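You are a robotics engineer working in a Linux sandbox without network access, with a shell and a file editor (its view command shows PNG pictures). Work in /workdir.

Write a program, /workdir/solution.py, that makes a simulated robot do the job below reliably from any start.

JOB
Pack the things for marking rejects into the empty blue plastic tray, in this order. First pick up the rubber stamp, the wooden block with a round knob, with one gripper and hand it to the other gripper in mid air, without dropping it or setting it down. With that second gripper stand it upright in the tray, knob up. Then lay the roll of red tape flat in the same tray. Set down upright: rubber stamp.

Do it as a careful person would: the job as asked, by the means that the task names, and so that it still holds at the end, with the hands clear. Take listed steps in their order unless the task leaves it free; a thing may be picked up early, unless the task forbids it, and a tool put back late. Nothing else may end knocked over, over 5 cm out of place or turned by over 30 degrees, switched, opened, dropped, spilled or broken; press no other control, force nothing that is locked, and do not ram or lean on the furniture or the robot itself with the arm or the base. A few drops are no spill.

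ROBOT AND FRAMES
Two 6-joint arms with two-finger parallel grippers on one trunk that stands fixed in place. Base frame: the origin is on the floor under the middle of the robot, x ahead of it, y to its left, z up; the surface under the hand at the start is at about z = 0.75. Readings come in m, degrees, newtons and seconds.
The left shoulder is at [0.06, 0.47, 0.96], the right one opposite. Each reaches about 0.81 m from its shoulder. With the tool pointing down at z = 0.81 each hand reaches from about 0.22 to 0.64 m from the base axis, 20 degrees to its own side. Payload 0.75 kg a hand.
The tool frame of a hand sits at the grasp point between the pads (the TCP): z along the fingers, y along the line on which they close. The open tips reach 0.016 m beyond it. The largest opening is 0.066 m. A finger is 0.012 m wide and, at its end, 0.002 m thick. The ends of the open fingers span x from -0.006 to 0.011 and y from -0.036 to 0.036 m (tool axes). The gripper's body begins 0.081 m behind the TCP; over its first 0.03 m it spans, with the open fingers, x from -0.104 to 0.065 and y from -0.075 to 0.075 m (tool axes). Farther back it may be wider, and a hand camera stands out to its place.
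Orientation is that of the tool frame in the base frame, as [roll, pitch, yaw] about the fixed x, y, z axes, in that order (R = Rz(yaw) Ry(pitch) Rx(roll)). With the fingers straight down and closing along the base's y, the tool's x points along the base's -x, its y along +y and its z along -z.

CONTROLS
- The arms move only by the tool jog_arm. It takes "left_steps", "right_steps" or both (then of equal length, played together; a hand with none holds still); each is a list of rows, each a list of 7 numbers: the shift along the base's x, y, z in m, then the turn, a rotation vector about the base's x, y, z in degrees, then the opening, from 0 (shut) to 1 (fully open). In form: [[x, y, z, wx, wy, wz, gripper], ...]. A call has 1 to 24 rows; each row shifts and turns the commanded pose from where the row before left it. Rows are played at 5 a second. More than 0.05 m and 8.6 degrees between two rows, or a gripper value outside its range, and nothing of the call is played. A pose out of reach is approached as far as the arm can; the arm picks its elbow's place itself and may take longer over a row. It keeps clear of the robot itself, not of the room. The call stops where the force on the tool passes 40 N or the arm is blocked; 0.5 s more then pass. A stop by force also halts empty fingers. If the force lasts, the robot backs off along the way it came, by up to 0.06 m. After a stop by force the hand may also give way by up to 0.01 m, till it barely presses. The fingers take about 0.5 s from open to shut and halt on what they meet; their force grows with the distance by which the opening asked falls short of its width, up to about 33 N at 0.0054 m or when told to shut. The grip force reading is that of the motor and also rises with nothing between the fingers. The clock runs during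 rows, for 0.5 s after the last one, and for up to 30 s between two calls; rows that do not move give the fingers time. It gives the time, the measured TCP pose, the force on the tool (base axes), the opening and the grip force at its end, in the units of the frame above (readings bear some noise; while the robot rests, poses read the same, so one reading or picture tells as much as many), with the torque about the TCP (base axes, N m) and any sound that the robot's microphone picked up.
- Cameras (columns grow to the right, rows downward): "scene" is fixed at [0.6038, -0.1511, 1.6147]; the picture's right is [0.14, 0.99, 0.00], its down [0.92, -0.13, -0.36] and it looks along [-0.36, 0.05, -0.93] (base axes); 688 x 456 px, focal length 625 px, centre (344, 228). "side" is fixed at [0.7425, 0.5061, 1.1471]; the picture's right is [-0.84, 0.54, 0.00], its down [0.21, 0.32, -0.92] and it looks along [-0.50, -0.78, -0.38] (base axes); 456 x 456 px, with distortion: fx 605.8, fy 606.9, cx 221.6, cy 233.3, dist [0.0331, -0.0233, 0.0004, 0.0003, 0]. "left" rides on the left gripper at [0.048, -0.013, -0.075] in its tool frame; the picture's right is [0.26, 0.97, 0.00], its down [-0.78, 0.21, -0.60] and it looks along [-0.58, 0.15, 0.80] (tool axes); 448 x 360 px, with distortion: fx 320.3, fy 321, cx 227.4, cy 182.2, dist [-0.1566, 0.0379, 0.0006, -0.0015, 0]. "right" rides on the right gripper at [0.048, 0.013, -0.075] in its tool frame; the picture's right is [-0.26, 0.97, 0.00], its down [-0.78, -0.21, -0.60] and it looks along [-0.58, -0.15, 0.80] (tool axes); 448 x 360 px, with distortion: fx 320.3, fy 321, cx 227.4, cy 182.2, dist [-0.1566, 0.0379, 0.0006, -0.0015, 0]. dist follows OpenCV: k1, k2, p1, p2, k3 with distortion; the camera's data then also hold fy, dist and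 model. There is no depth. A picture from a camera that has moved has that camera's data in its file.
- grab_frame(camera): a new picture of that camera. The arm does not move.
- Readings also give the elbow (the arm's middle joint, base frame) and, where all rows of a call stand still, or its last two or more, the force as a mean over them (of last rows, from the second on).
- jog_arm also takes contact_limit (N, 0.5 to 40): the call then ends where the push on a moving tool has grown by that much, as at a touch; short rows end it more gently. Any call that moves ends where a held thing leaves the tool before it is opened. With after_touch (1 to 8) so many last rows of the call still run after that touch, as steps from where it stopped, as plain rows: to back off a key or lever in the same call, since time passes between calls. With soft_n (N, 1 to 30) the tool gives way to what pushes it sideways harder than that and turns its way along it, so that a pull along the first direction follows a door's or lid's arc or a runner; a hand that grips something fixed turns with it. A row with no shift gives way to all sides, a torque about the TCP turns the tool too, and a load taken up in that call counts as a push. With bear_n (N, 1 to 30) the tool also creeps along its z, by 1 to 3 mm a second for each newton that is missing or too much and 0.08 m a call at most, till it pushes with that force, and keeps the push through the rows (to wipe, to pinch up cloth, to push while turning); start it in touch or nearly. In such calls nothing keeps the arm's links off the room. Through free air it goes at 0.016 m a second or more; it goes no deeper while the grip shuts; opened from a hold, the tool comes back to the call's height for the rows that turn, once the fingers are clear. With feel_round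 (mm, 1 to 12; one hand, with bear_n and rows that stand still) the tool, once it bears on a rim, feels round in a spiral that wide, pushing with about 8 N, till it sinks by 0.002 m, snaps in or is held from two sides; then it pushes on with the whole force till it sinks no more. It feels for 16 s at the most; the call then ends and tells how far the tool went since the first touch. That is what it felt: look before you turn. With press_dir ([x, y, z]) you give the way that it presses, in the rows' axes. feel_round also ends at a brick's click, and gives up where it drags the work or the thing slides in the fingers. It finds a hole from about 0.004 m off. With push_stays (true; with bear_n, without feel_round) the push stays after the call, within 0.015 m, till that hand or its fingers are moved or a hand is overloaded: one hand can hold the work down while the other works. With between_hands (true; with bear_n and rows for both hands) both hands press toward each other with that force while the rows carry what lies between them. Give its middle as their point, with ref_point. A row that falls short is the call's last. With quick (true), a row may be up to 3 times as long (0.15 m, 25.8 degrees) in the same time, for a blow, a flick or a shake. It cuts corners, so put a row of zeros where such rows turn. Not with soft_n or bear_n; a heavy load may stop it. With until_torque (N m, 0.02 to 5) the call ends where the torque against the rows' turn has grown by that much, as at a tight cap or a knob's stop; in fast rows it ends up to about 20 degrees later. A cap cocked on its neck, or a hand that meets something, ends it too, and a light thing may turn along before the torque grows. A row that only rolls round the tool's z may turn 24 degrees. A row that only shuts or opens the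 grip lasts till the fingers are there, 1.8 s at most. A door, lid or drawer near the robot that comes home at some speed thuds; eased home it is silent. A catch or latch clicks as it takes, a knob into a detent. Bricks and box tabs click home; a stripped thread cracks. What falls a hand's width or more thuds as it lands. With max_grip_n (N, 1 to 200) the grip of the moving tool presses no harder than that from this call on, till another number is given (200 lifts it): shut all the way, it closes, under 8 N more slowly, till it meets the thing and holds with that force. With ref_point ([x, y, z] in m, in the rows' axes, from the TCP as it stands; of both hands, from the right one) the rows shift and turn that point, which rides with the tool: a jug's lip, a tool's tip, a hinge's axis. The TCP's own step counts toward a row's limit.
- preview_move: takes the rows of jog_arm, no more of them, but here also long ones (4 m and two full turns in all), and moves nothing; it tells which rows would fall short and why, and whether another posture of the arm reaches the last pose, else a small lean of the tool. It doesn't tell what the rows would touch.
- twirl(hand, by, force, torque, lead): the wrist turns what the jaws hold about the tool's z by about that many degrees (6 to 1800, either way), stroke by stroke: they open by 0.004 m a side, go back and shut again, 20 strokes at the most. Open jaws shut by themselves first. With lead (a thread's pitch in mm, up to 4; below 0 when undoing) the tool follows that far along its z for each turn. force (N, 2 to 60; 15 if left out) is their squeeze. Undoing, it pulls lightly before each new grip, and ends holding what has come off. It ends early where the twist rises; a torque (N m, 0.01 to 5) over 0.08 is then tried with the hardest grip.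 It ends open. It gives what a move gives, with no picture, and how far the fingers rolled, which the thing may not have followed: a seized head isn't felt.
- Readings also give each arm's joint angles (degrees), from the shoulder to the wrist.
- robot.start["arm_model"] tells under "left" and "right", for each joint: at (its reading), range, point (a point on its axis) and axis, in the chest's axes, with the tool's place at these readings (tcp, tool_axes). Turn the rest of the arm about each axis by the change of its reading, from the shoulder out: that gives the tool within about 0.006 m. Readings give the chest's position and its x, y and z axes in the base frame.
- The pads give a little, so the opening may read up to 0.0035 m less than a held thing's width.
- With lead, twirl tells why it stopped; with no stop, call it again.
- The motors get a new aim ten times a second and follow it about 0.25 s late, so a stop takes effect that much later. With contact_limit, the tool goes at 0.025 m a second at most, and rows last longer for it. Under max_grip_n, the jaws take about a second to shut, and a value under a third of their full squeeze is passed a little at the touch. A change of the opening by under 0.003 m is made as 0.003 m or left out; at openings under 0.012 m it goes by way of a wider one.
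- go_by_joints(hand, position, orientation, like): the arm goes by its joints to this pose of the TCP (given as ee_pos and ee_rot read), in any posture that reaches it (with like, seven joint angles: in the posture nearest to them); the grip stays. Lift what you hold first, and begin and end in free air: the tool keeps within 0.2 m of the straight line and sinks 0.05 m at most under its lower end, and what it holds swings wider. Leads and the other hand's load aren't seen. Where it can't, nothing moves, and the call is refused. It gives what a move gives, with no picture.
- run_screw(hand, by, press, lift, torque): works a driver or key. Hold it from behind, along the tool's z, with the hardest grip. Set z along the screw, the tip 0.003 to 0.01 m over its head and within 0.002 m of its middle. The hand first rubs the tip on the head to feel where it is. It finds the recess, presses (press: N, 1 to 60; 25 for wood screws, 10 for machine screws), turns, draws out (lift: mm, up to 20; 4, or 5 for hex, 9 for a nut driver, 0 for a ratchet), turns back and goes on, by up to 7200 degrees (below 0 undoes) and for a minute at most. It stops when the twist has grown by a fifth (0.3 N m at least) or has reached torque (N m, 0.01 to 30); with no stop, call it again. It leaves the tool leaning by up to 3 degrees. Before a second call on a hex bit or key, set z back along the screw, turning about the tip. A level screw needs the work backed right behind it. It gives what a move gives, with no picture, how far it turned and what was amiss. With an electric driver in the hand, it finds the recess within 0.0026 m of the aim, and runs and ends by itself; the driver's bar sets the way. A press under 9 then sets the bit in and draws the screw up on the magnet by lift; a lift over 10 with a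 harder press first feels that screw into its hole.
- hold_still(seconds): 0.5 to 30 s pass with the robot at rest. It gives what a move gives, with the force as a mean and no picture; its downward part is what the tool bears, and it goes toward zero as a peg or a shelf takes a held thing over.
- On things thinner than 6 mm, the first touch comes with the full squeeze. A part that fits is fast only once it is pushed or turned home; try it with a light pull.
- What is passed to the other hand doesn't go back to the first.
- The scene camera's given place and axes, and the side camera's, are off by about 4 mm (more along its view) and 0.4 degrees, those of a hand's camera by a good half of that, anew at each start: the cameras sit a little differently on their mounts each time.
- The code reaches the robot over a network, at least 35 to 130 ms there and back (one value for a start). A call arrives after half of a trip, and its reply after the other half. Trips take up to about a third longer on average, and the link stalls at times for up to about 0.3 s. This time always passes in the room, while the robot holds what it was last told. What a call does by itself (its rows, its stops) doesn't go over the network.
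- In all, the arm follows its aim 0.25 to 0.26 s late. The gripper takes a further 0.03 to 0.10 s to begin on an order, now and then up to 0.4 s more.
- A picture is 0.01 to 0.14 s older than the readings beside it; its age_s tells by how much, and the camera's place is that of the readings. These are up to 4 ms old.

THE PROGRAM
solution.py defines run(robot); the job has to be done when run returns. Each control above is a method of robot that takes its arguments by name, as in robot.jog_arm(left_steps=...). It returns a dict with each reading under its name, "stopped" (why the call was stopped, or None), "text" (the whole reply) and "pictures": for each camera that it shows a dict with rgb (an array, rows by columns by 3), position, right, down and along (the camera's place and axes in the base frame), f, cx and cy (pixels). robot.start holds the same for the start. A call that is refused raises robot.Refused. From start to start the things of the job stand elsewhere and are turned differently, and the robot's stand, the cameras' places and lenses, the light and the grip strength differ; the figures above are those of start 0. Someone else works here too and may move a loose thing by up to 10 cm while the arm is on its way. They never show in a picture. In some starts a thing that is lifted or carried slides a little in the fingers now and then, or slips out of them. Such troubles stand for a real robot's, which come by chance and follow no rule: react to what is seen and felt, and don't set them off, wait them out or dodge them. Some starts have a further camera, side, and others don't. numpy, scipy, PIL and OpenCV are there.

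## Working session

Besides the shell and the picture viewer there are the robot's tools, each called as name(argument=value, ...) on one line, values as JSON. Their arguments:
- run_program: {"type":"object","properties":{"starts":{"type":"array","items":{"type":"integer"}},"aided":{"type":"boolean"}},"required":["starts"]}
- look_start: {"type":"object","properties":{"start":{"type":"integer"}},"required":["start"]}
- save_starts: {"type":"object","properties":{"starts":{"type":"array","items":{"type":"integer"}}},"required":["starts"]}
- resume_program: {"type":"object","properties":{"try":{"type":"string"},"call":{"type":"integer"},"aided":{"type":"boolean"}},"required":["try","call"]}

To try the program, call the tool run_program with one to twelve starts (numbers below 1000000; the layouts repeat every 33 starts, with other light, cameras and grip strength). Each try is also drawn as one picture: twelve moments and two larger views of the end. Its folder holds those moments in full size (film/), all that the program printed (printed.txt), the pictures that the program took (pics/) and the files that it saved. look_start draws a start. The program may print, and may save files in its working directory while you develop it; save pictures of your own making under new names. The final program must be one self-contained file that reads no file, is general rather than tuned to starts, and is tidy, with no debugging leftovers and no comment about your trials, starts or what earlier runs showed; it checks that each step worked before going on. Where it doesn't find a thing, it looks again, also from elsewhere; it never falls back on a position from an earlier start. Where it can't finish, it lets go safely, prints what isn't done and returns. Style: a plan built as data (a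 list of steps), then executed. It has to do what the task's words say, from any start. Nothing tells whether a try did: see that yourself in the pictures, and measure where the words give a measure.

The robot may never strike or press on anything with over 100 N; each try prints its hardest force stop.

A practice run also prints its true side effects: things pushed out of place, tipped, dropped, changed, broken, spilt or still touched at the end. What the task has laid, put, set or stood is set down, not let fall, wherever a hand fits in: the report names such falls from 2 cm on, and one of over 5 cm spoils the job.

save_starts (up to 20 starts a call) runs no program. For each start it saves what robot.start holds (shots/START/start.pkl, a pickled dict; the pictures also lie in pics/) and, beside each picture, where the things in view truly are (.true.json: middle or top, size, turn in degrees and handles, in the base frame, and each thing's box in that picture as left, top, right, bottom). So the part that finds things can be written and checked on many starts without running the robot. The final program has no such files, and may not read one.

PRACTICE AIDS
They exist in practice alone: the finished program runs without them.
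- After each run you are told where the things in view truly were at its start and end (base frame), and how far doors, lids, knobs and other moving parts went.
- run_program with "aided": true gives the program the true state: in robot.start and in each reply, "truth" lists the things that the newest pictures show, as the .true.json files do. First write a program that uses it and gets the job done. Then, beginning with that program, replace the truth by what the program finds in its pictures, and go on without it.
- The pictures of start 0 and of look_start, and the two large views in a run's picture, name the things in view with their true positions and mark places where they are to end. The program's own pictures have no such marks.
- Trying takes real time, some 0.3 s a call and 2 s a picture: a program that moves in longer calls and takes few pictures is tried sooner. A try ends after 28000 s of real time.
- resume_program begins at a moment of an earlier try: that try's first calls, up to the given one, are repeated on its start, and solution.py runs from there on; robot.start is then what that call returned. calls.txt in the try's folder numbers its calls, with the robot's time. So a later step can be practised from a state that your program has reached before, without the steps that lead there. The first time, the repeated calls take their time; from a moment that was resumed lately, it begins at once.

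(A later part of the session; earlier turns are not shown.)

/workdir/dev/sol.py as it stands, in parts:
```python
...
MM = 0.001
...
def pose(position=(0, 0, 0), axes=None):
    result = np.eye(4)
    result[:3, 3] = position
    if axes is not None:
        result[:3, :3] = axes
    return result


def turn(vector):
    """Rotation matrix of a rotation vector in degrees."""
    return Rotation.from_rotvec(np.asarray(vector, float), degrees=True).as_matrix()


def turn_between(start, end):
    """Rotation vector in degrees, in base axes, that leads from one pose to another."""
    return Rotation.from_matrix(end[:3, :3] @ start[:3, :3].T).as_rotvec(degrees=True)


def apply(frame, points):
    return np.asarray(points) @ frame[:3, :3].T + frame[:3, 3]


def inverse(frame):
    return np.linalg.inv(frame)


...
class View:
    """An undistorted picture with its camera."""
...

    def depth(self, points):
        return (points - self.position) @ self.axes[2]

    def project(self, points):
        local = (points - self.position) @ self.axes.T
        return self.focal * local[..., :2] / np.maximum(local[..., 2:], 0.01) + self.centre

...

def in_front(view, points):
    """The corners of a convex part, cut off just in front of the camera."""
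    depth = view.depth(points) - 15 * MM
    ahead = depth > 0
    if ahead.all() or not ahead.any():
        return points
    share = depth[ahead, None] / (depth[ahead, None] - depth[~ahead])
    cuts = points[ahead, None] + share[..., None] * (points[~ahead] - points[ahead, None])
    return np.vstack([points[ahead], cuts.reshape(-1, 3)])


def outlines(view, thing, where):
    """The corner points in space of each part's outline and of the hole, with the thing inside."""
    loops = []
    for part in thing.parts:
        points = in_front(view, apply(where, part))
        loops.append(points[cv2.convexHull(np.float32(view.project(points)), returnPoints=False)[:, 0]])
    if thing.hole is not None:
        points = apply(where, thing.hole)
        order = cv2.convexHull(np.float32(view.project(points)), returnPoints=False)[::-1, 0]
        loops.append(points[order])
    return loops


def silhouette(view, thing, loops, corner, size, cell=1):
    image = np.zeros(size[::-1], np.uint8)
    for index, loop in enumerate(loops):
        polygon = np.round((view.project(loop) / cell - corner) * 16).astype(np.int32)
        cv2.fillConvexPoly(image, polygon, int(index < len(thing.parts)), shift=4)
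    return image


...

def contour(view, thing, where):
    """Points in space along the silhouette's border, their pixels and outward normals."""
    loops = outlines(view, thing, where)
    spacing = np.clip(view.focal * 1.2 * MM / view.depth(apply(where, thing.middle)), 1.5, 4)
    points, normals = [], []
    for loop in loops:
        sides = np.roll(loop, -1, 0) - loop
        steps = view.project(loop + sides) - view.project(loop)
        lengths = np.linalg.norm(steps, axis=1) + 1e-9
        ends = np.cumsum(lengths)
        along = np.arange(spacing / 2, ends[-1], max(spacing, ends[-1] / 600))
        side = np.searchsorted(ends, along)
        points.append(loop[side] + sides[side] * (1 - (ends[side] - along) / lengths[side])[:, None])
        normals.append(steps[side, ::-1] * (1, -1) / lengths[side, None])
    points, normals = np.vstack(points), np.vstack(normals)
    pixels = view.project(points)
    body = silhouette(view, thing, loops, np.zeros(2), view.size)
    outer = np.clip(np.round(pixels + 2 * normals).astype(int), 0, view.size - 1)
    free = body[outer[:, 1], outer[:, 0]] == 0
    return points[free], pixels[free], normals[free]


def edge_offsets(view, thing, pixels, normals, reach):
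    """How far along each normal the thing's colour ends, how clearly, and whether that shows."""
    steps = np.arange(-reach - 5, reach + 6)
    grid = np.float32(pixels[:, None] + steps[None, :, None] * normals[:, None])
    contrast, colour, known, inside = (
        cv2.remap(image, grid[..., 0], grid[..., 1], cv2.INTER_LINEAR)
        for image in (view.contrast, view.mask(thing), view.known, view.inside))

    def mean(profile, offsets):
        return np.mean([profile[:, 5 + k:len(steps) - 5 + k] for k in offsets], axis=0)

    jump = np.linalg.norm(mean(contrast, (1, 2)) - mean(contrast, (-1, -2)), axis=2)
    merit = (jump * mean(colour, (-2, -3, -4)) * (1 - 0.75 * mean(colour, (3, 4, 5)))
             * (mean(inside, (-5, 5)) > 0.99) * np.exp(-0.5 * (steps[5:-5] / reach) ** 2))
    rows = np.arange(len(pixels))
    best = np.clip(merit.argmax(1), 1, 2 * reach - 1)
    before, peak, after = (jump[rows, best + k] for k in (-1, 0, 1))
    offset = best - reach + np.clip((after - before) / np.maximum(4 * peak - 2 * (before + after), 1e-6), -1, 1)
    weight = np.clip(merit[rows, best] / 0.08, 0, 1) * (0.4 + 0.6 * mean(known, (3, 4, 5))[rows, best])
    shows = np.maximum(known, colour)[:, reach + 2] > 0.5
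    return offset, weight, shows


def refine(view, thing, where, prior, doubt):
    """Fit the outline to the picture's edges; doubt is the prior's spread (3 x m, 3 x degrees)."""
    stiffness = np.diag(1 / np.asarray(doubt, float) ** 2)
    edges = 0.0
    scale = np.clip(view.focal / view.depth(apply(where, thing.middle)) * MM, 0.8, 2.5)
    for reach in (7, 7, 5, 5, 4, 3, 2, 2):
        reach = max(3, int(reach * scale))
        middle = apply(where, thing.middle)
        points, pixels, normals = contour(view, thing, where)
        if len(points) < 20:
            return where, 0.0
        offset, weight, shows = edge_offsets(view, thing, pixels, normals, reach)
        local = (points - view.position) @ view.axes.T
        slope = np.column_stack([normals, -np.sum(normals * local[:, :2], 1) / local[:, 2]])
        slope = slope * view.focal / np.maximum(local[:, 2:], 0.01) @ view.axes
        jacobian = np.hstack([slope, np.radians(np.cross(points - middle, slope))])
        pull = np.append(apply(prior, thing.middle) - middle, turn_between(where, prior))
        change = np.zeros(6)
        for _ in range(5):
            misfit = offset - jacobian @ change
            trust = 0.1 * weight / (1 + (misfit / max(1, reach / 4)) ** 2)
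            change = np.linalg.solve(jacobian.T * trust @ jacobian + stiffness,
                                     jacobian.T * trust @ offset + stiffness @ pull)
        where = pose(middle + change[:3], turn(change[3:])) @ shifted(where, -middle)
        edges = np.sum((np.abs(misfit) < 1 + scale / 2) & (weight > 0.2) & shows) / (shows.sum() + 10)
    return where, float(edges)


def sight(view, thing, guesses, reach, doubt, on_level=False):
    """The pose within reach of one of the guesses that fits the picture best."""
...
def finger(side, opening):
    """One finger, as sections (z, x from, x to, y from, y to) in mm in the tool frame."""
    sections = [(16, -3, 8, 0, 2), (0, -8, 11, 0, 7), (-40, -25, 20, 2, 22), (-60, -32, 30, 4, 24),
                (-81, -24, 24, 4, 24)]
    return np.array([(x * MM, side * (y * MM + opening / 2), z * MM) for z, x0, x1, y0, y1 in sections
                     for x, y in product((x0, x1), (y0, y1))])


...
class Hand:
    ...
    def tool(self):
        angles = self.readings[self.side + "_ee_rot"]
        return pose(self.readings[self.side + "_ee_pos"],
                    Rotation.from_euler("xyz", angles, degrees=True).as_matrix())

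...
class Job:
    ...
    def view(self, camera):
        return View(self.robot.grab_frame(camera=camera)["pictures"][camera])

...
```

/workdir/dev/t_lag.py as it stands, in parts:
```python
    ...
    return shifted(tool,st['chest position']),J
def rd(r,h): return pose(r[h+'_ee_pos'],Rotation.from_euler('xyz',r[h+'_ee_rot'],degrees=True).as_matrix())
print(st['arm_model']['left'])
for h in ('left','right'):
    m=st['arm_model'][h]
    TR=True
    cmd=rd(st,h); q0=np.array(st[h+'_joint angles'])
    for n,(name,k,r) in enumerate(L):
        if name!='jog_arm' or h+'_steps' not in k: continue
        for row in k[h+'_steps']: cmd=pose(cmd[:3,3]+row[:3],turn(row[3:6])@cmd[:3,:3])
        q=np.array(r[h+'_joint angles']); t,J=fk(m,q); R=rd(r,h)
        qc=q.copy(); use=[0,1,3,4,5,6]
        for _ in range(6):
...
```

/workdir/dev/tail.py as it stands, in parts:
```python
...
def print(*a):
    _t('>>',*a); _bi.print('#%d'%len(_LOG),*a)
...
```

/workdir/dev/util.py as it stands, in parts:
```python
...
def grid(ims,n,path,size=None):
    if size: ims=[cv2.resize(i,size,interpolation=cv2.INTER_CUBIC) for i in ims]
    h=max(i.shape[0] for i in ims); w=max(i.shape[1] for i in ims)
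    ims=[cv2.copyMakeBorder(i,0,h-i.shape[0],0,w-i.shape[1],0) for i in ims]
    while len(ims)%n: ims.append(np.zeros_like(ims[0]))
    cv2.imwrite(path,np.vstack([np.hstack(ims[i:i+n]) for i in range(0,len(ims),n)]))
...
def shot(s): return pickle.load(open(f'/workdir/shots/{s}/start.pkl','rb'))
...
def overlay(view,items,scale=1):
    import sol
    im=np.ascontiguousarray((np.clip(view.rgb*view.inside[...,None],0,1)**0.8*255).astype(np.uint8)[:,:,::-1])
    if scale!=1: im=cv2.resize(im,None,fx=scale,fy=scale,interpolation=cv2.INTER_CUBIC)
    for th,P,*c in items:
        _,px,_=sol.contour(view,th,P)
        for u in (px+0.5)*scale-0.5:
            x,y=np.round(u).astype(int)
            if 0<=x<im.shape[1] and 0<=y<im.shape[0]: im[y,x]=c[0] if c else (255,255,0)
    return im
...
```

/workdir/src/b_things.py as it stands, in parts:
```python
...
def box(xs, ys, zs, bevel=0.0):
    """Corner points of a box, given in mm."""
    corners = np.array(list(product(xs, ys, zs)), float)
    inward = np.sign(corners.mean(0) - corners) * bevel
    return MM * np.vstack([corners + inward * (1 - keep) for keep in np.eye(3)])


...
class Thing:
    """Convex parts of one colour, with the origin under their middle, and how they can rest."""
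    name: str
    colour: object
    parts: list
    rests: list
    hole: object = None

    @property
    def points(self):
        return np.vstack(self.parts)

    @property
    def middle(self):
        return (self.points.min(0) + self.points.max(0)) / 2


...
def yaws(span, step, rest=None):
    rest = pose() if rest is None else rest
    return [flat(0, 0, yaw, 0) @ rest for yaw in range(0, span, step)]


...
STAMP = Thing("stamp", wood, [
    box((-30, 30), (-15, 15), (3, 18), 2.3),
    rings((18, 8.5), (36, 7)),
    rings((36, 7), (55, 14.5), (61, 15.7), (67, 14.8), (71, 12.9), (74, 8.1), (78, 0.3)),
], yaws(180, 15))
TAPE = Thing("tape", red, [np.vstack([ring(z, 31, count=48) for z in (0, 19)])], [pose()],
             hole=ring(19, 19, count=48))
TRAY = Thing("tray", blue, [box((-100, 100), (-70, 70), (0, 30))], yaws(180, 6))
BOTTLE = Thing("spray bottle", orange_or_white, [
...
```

View /workdir/dev/a.png

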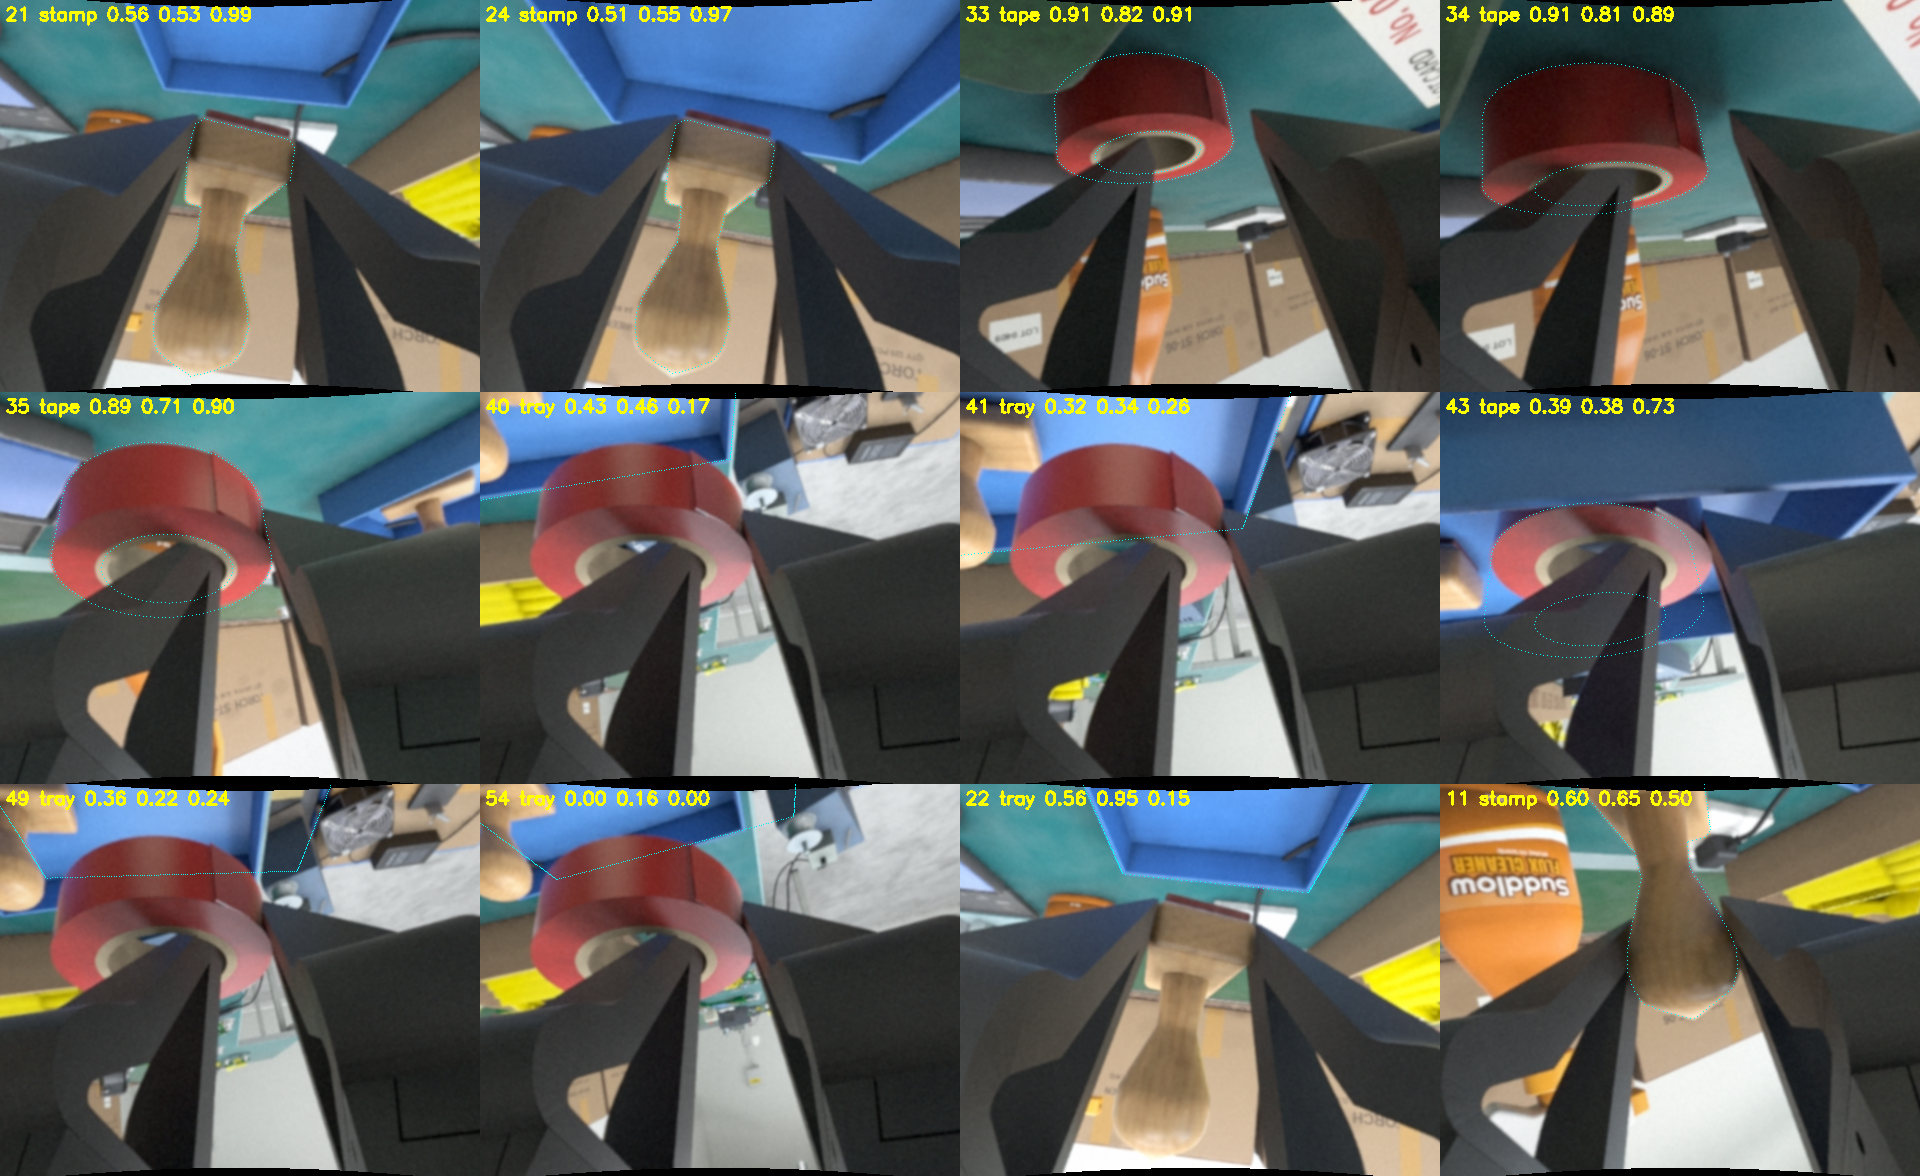

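```bash
cd /workdir; python - <<'E'
p='src/c_vision.py'; s=open(p).read()
s=s.replace('''    def depth(self, points):''','''    def hide(self, parts):
        """Disregard what the camera sees of these convex parts."""
        for part in parts:
            outline = cv2.convexHull(np.int32(self.project(self.in_front(part))))
            for image in (self.inside, self.known, *self.masks.values()):
                cv2.fillConvexPoly(image, outline, 0)

    def in_front(self, points):
        """The corners of a convex part, cut off just in front of the camera."""
        depth = self.depth(points) - 15 * MM
        ahead = depth > 0
        if ahead.all() or not ahead.any():
            return points
        share = depth[ahead, None] / (depth[ahead, None] - depth[~ahead])
        cuts = points[ahead, None] + share[..., None] * (points[~ahead] - points[ahead, None])
        return np.vstack([points[ahead], cuts.reshape(-1, 3)])

    def outline(self, points):
        """The corners of a convex part that make up its outline in the picture."""
        points = self.in_front(points)
        return points[cv2.convexHull(np.float32(self.project(points)), returnPoints=False)[:, 0]]

    def depth(self, points):''',1)
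s=s.replace('''            outline = cv2.convexHull(np.int32(self.project(self.in_front(part))))
            for image in (self.inside, self.known, *self.masks.values()):
                cv2.fillConvexPoly(image, outline, 0)''','''            for image in (self.inside, self.known, *self.masks.values()):
                cv2.fillConvexPoly(image, np.int32(self.project(self.outline(part))), 0)''')
a=s.index('def in_front(view'); b=s.index('def silhouette')
s=s[:a]+'''def outlines(view, thing, where):
    """The corner points in space of each part's outline and of the hole, with the thing inside."""
    loops = [view.outline(apply(where, part)) for part in thing.parts]
    return loops if thing.hole is None else loops + [view.outline(apply(where, thing.hole))[::-1]]


'''+s[b:]
a=s.index('def contour('); b=s.index('def edge_offsets')
s=s[:a]+'''def trace(view, loops, spacing):
    """Points in space along the loops, so many pixels apart, with outward normals in the picture."""
    points, normals = [], []
    for loop in loops:
        sides = np.roll(loop, -1, 0) - loop
        steps = view.project(loop + sides) - view.project(loop)
        lengths = np.linalg.norm(steps, axis=1) + 1e-9
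        ends = np.cumsum(lengths)
        along = np.arange(spacing / 2, ends[-1], max(spacing, ends[-1] / 600))
        side = np.searchsorted(ends, along)
        points.append(loop[side] + sides[side] * (1 - (ends[side] - along) / lengths[side])[:, None])
        normals.append(steps[side, ::-1] * (1, -1) / lengths[side, None])
    return np.vstack(points), np.vstack(normals)


def contour(view, thing, where):
    """Points along the silhouette's border and along the edge of a floor, with their normals."""
    loops = outlines(view, thing, where)
    spacing = np.clip(view.focal * 1.2 * MM / view.depth(apply(where, thing.middle)), 1.5, 4)
    points, normals = trace(view, loops, spacing)
    body = silhouette(view, thing, loops, np.zeros(2), view.size)
    outer = np.clip(np.round(view.project(points) + 2 * normals).astype(int), 0, view.size - 1)
    free = body[outer[:, 1], outer[:, 0]] == 0
    if thing.floor is None:
        return points[free], normals[free]
    creases, across = trace(view, [view.outline(apply(where, thing.floor))], spacing)
    eye, local = apply(inverse(where), view.position), apply(inverse(where), creases)
    top = thing.points.max(0)
    at_rim = local + (eye - local) * (top[2] - local[:, 2:]) / (eye[2] - local[:, 2:])
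    visible = np.all(np.abs(at_rim[:, :2]) < thing.floor.max(0)[:2], axis=1)
    return np.vstack([points[free], creases[visible]]), np.vstack([normals[free], across[visible]])


'''+s[b:]
s=s.replace('''        points, pixels, normals = contour(view, thing, where)
''','''        points, normals = contour(view, thing, where)
''').replace("edge_offsets(view, thing, pixels, normals, reach)\n        local","edge_offsets(view, thing, view.project(points), normals, reach)\n        local")
open(p,'w').write(s)
p='src/b_things.py'; s=open(p).read()
s=s.replace("    hole: object = None\n","    hole: object = None\n    floor: object = None\n")
s=s.replace('''yaws(180, 6))''','''yaws(180, 6),
             floor=box((-98, 98), (-68, 68), (2,)))''')
open(p,'w').write(s)
p='dev/util.py'; s=open(p).read()
s=s.replace("_,px,_=sol.contour(view,th,P)","px=view.project(sol.contour(view,th,P)[0])")
s+='''
def rd(r,h):
    import sol
    return sol.pose(r[h+'_ee_pos'],sol.Rotation.from_euler('xyz',r[h+'_ee_rot'],degrees=True).as_matrix())
def load(run):
    d=glob.glob(f'/workdir/runs/{int(run):03d}_*')[0]
    return pickle.load(open(d+'/log.pkl','rb'))
def readings(L,call):
    for n,k,r in L[call::-1]:
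        if 'left_ee_pos' in r: return r
'''
open(p,'w').write(s)
E
cd dev; ./build.sh lib; cat > t_tray.py <<'E'
from util import *
from sol import *
import time
L,S,st=load(6)
out=[]; rng=np.random.default_rng(0)
for i,j,th in ((22,21,STAMP),(23,21,STAMP),(40,39,TAPE),(41,39,TAPE),(49,48,TAPE),(54,53,TAPE)):
    s=S[i]; h=L[s['call']][1]['camera']; v=View(L[s['call']][2]['pictures'][h]); g=s['guesses'][0]
    r=readings(L,s['call']); tool=rd(r,h); held=inverse(rd(readings(L,S[j]['call']),h))@S[j]['pose']
    v.hide([apply(tool,finger(k,r[h+'_opening'])) for k in (-1,1)]+[apply(tool@held,p) for p in th.parts])
    f=sight(v,TRAY,[g],0.03,(0.02,)*3+(4,)*3)
    print(i,(f.pose[:3,3]*1e3).round(1),turn_between(g,f.pose).round(1),'%.2f %.2f %.2f'%(f.colour,f.edges,f.shown))
    out.append(overlay(v,[(TRAY,f.pose,(0,255,255))]))
    res=[]
    for k in range(20):
        g2=pose(f.pose[:3,3]+rng.normal(size=3)*0.012,turn(rng.normal(size=3)*2)@f.pose[:3,:3])
        f2=sight(v,TRAY,[g2],0.03,(0.02,)*3+(4,)*3); spot=apply(inverse(f.pose),tool[:3,3]*(1,1,0)+(0,0,.75))
        res.append('%.0f/%.0f'%(1e3*np.linalg.norm(apply(f2.pose,spot)-apply(f.pose,spot)),100*f2.edges))
    print('   ',*res)
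grid(out,3,'a.png')
E
python t_tray.py
```

```text
22 [549.9  46.8 753.1] [-1.4  0.7  1.2] 0.56 0.66 0.15
    0/65 0/65 0/65 0/66 0/65 0/66 0/65 0/65 0/65 0/65 0/65 18/40 0/65 0/65 0/65 0/66 0/65 0/65 0/65 0/65
23 [550.9  46.6 753.1] [-0.   0.3 -0. ] 0.59 0.58 0.17
    0/57 0/58 0/58 0/58 0/58 0/57 0/58 0/58 0/58 0/57 0/58 0/58 0/57 0/58 0/58 0/58 0/58 0/57 0/58 0/58
40 [562.6  48.1 725.6] [-3.1  0.2  2.9] 0.53 0.37 0.17
    22/50 21/29 11/47 5/44 6/43 22/28 10/46 6/40 14/48 8/46 16/45 10/47 12/49 10/47 12/50 15/51 13/50 11/49 6/40 16/50
41 [539.6  55.4 726.2] [-1.8 -3.   0.3] 0.46 0.38 0.20
    11/36 29/35 3/36 28/31 27/33 18/37 18/40 30/31 12/36 5/37 1/37 56/36 9/37 0/38 4/36 8/37 15/35 9/36 30/36 38/34
49 [555.2  35.5 738.4] [-0.5 -0.1  2.9] 0.44 0.44 0.18
    18/30 841/0 8/44 841/0 11/24 22/28 46/28 38/35 26/33 10/40 6/42 7/44 5/36 6/44 31/30 6/45 26/27 3/44 3/38 4/38
54 [571.2  40.9 721.9] [-1.6 -0.2  1.7] 0.48 0.43 0.20
    813/0 8/44 21/30 6/41 813/0 16/30 5/44 6/45 8/44 1/44 4/44 8/44 8/39 8/44 8/41 813/0 8/44 813/0 7/44 813/0
```

View /workdir/dev/a.png

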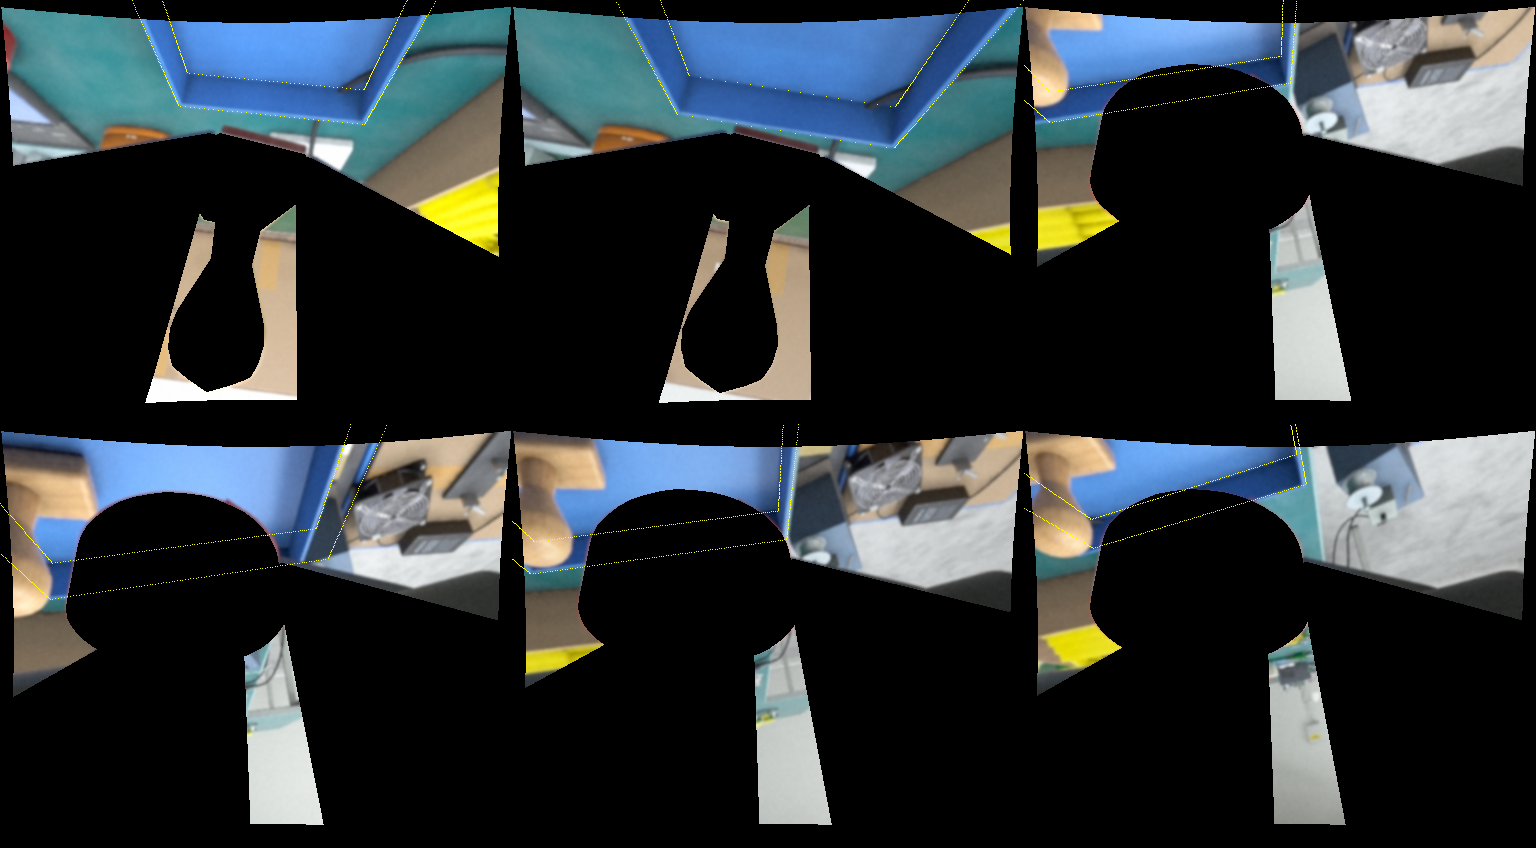

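```bash
cd /workdir/dev; python - <<'E'
from util import *
from sol import *
P=np.array([shot(s)['pictures']['scene']['position'] for s in range(40)])
d=P-[.52,.03,.75]; print(P.min(0),P.max(0)); print(np.round(np.degrees(np.arctan2(np.hypot(d[:,0],d[:,1]),d[:,2])))); print(np.round(np.degrees(np.arctan2(d[:,1],d[:,0]))))
print(sum('side' in shot(s)['pictures'] for s in range(40)))
L,S,st=load(6); out=[]
for i,j,th,h in ((20,21,STAMP,'left'),(38,39,TAPE,'right'),(47,48,TAPE,'right'),(52,53,TAPE,'right')):
    v=View(L[S[i]['call']][2]['pictures']['scene']); g=S[j]['pose']
    f=sight(v,th,[g],0.04,(0.03,0.03,0.003,2,2,2),True)
    tr=[t for t in L[S[i]['call']][2]['truth'] if th.name in t['name']]
    print((apply(f.pose,th.middle)*1e3).round(),((f.pose-g)[:3,3]*1e3).round(),f.colour,f.edges,f.shown,tr[0]['centre'] if tr else None)
    out.append(overlay(v,[(th,f.pose,(0,255,255))],2)[400:960,650:1250])
grid(out,4,'a.png')
E
```

```text
[ 0.1167 -0.2804  1.5677] [0.7282 0.1878 1.99  ]
[13. 11. 11. 13.  9.  8. 21.  5. 12.  9. 12. 19. 20. 21.  6.  4. 11. 14.
 28. 15.  9. 21.  6. 14. 20. 10. 15. 11.  9. 13.  7. 15. 19. 23.  1. 18.
  4. 10. 12.  8.]
[ -65.  -67. -154.  -48.  178.  -96. -105.  -45.  -24.  -78. -176.  -74.
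  -70. -155.    7.  -37.   74. -152. -149. -126.  -91. -152.  -27.  -84.
 -169.  -55.  -83.    0.  -41.  -55.  -34.  -18.  -62. -161.  -27.  -83.
 -164.  -92.  -48.  102.]
40
[545.  50. 909.] [-4.  0. -0.] 0.8864108920097351 0.9105691056910569 0.9602041840553284 [0.549, 0.042, 0.904]
[480.  45. 896.] [-12.  15.  -0.] 0.7904928922653198 0.8323353293413174 0.8623747825622559 [0.487, 0.033, 0.905]
[474.  36. 879.] [-13.  14.  -0.] 0.7981989979743958 0.8072289156626506 0.8620275259017944 [0.48, 0.025, 0.888]
[461.  47. 887.] [-16.  18.   1.] 0.7612256407737732 0.7380952380952381 0.8977346420288086 [0.467, 0.035, 0.897]
```

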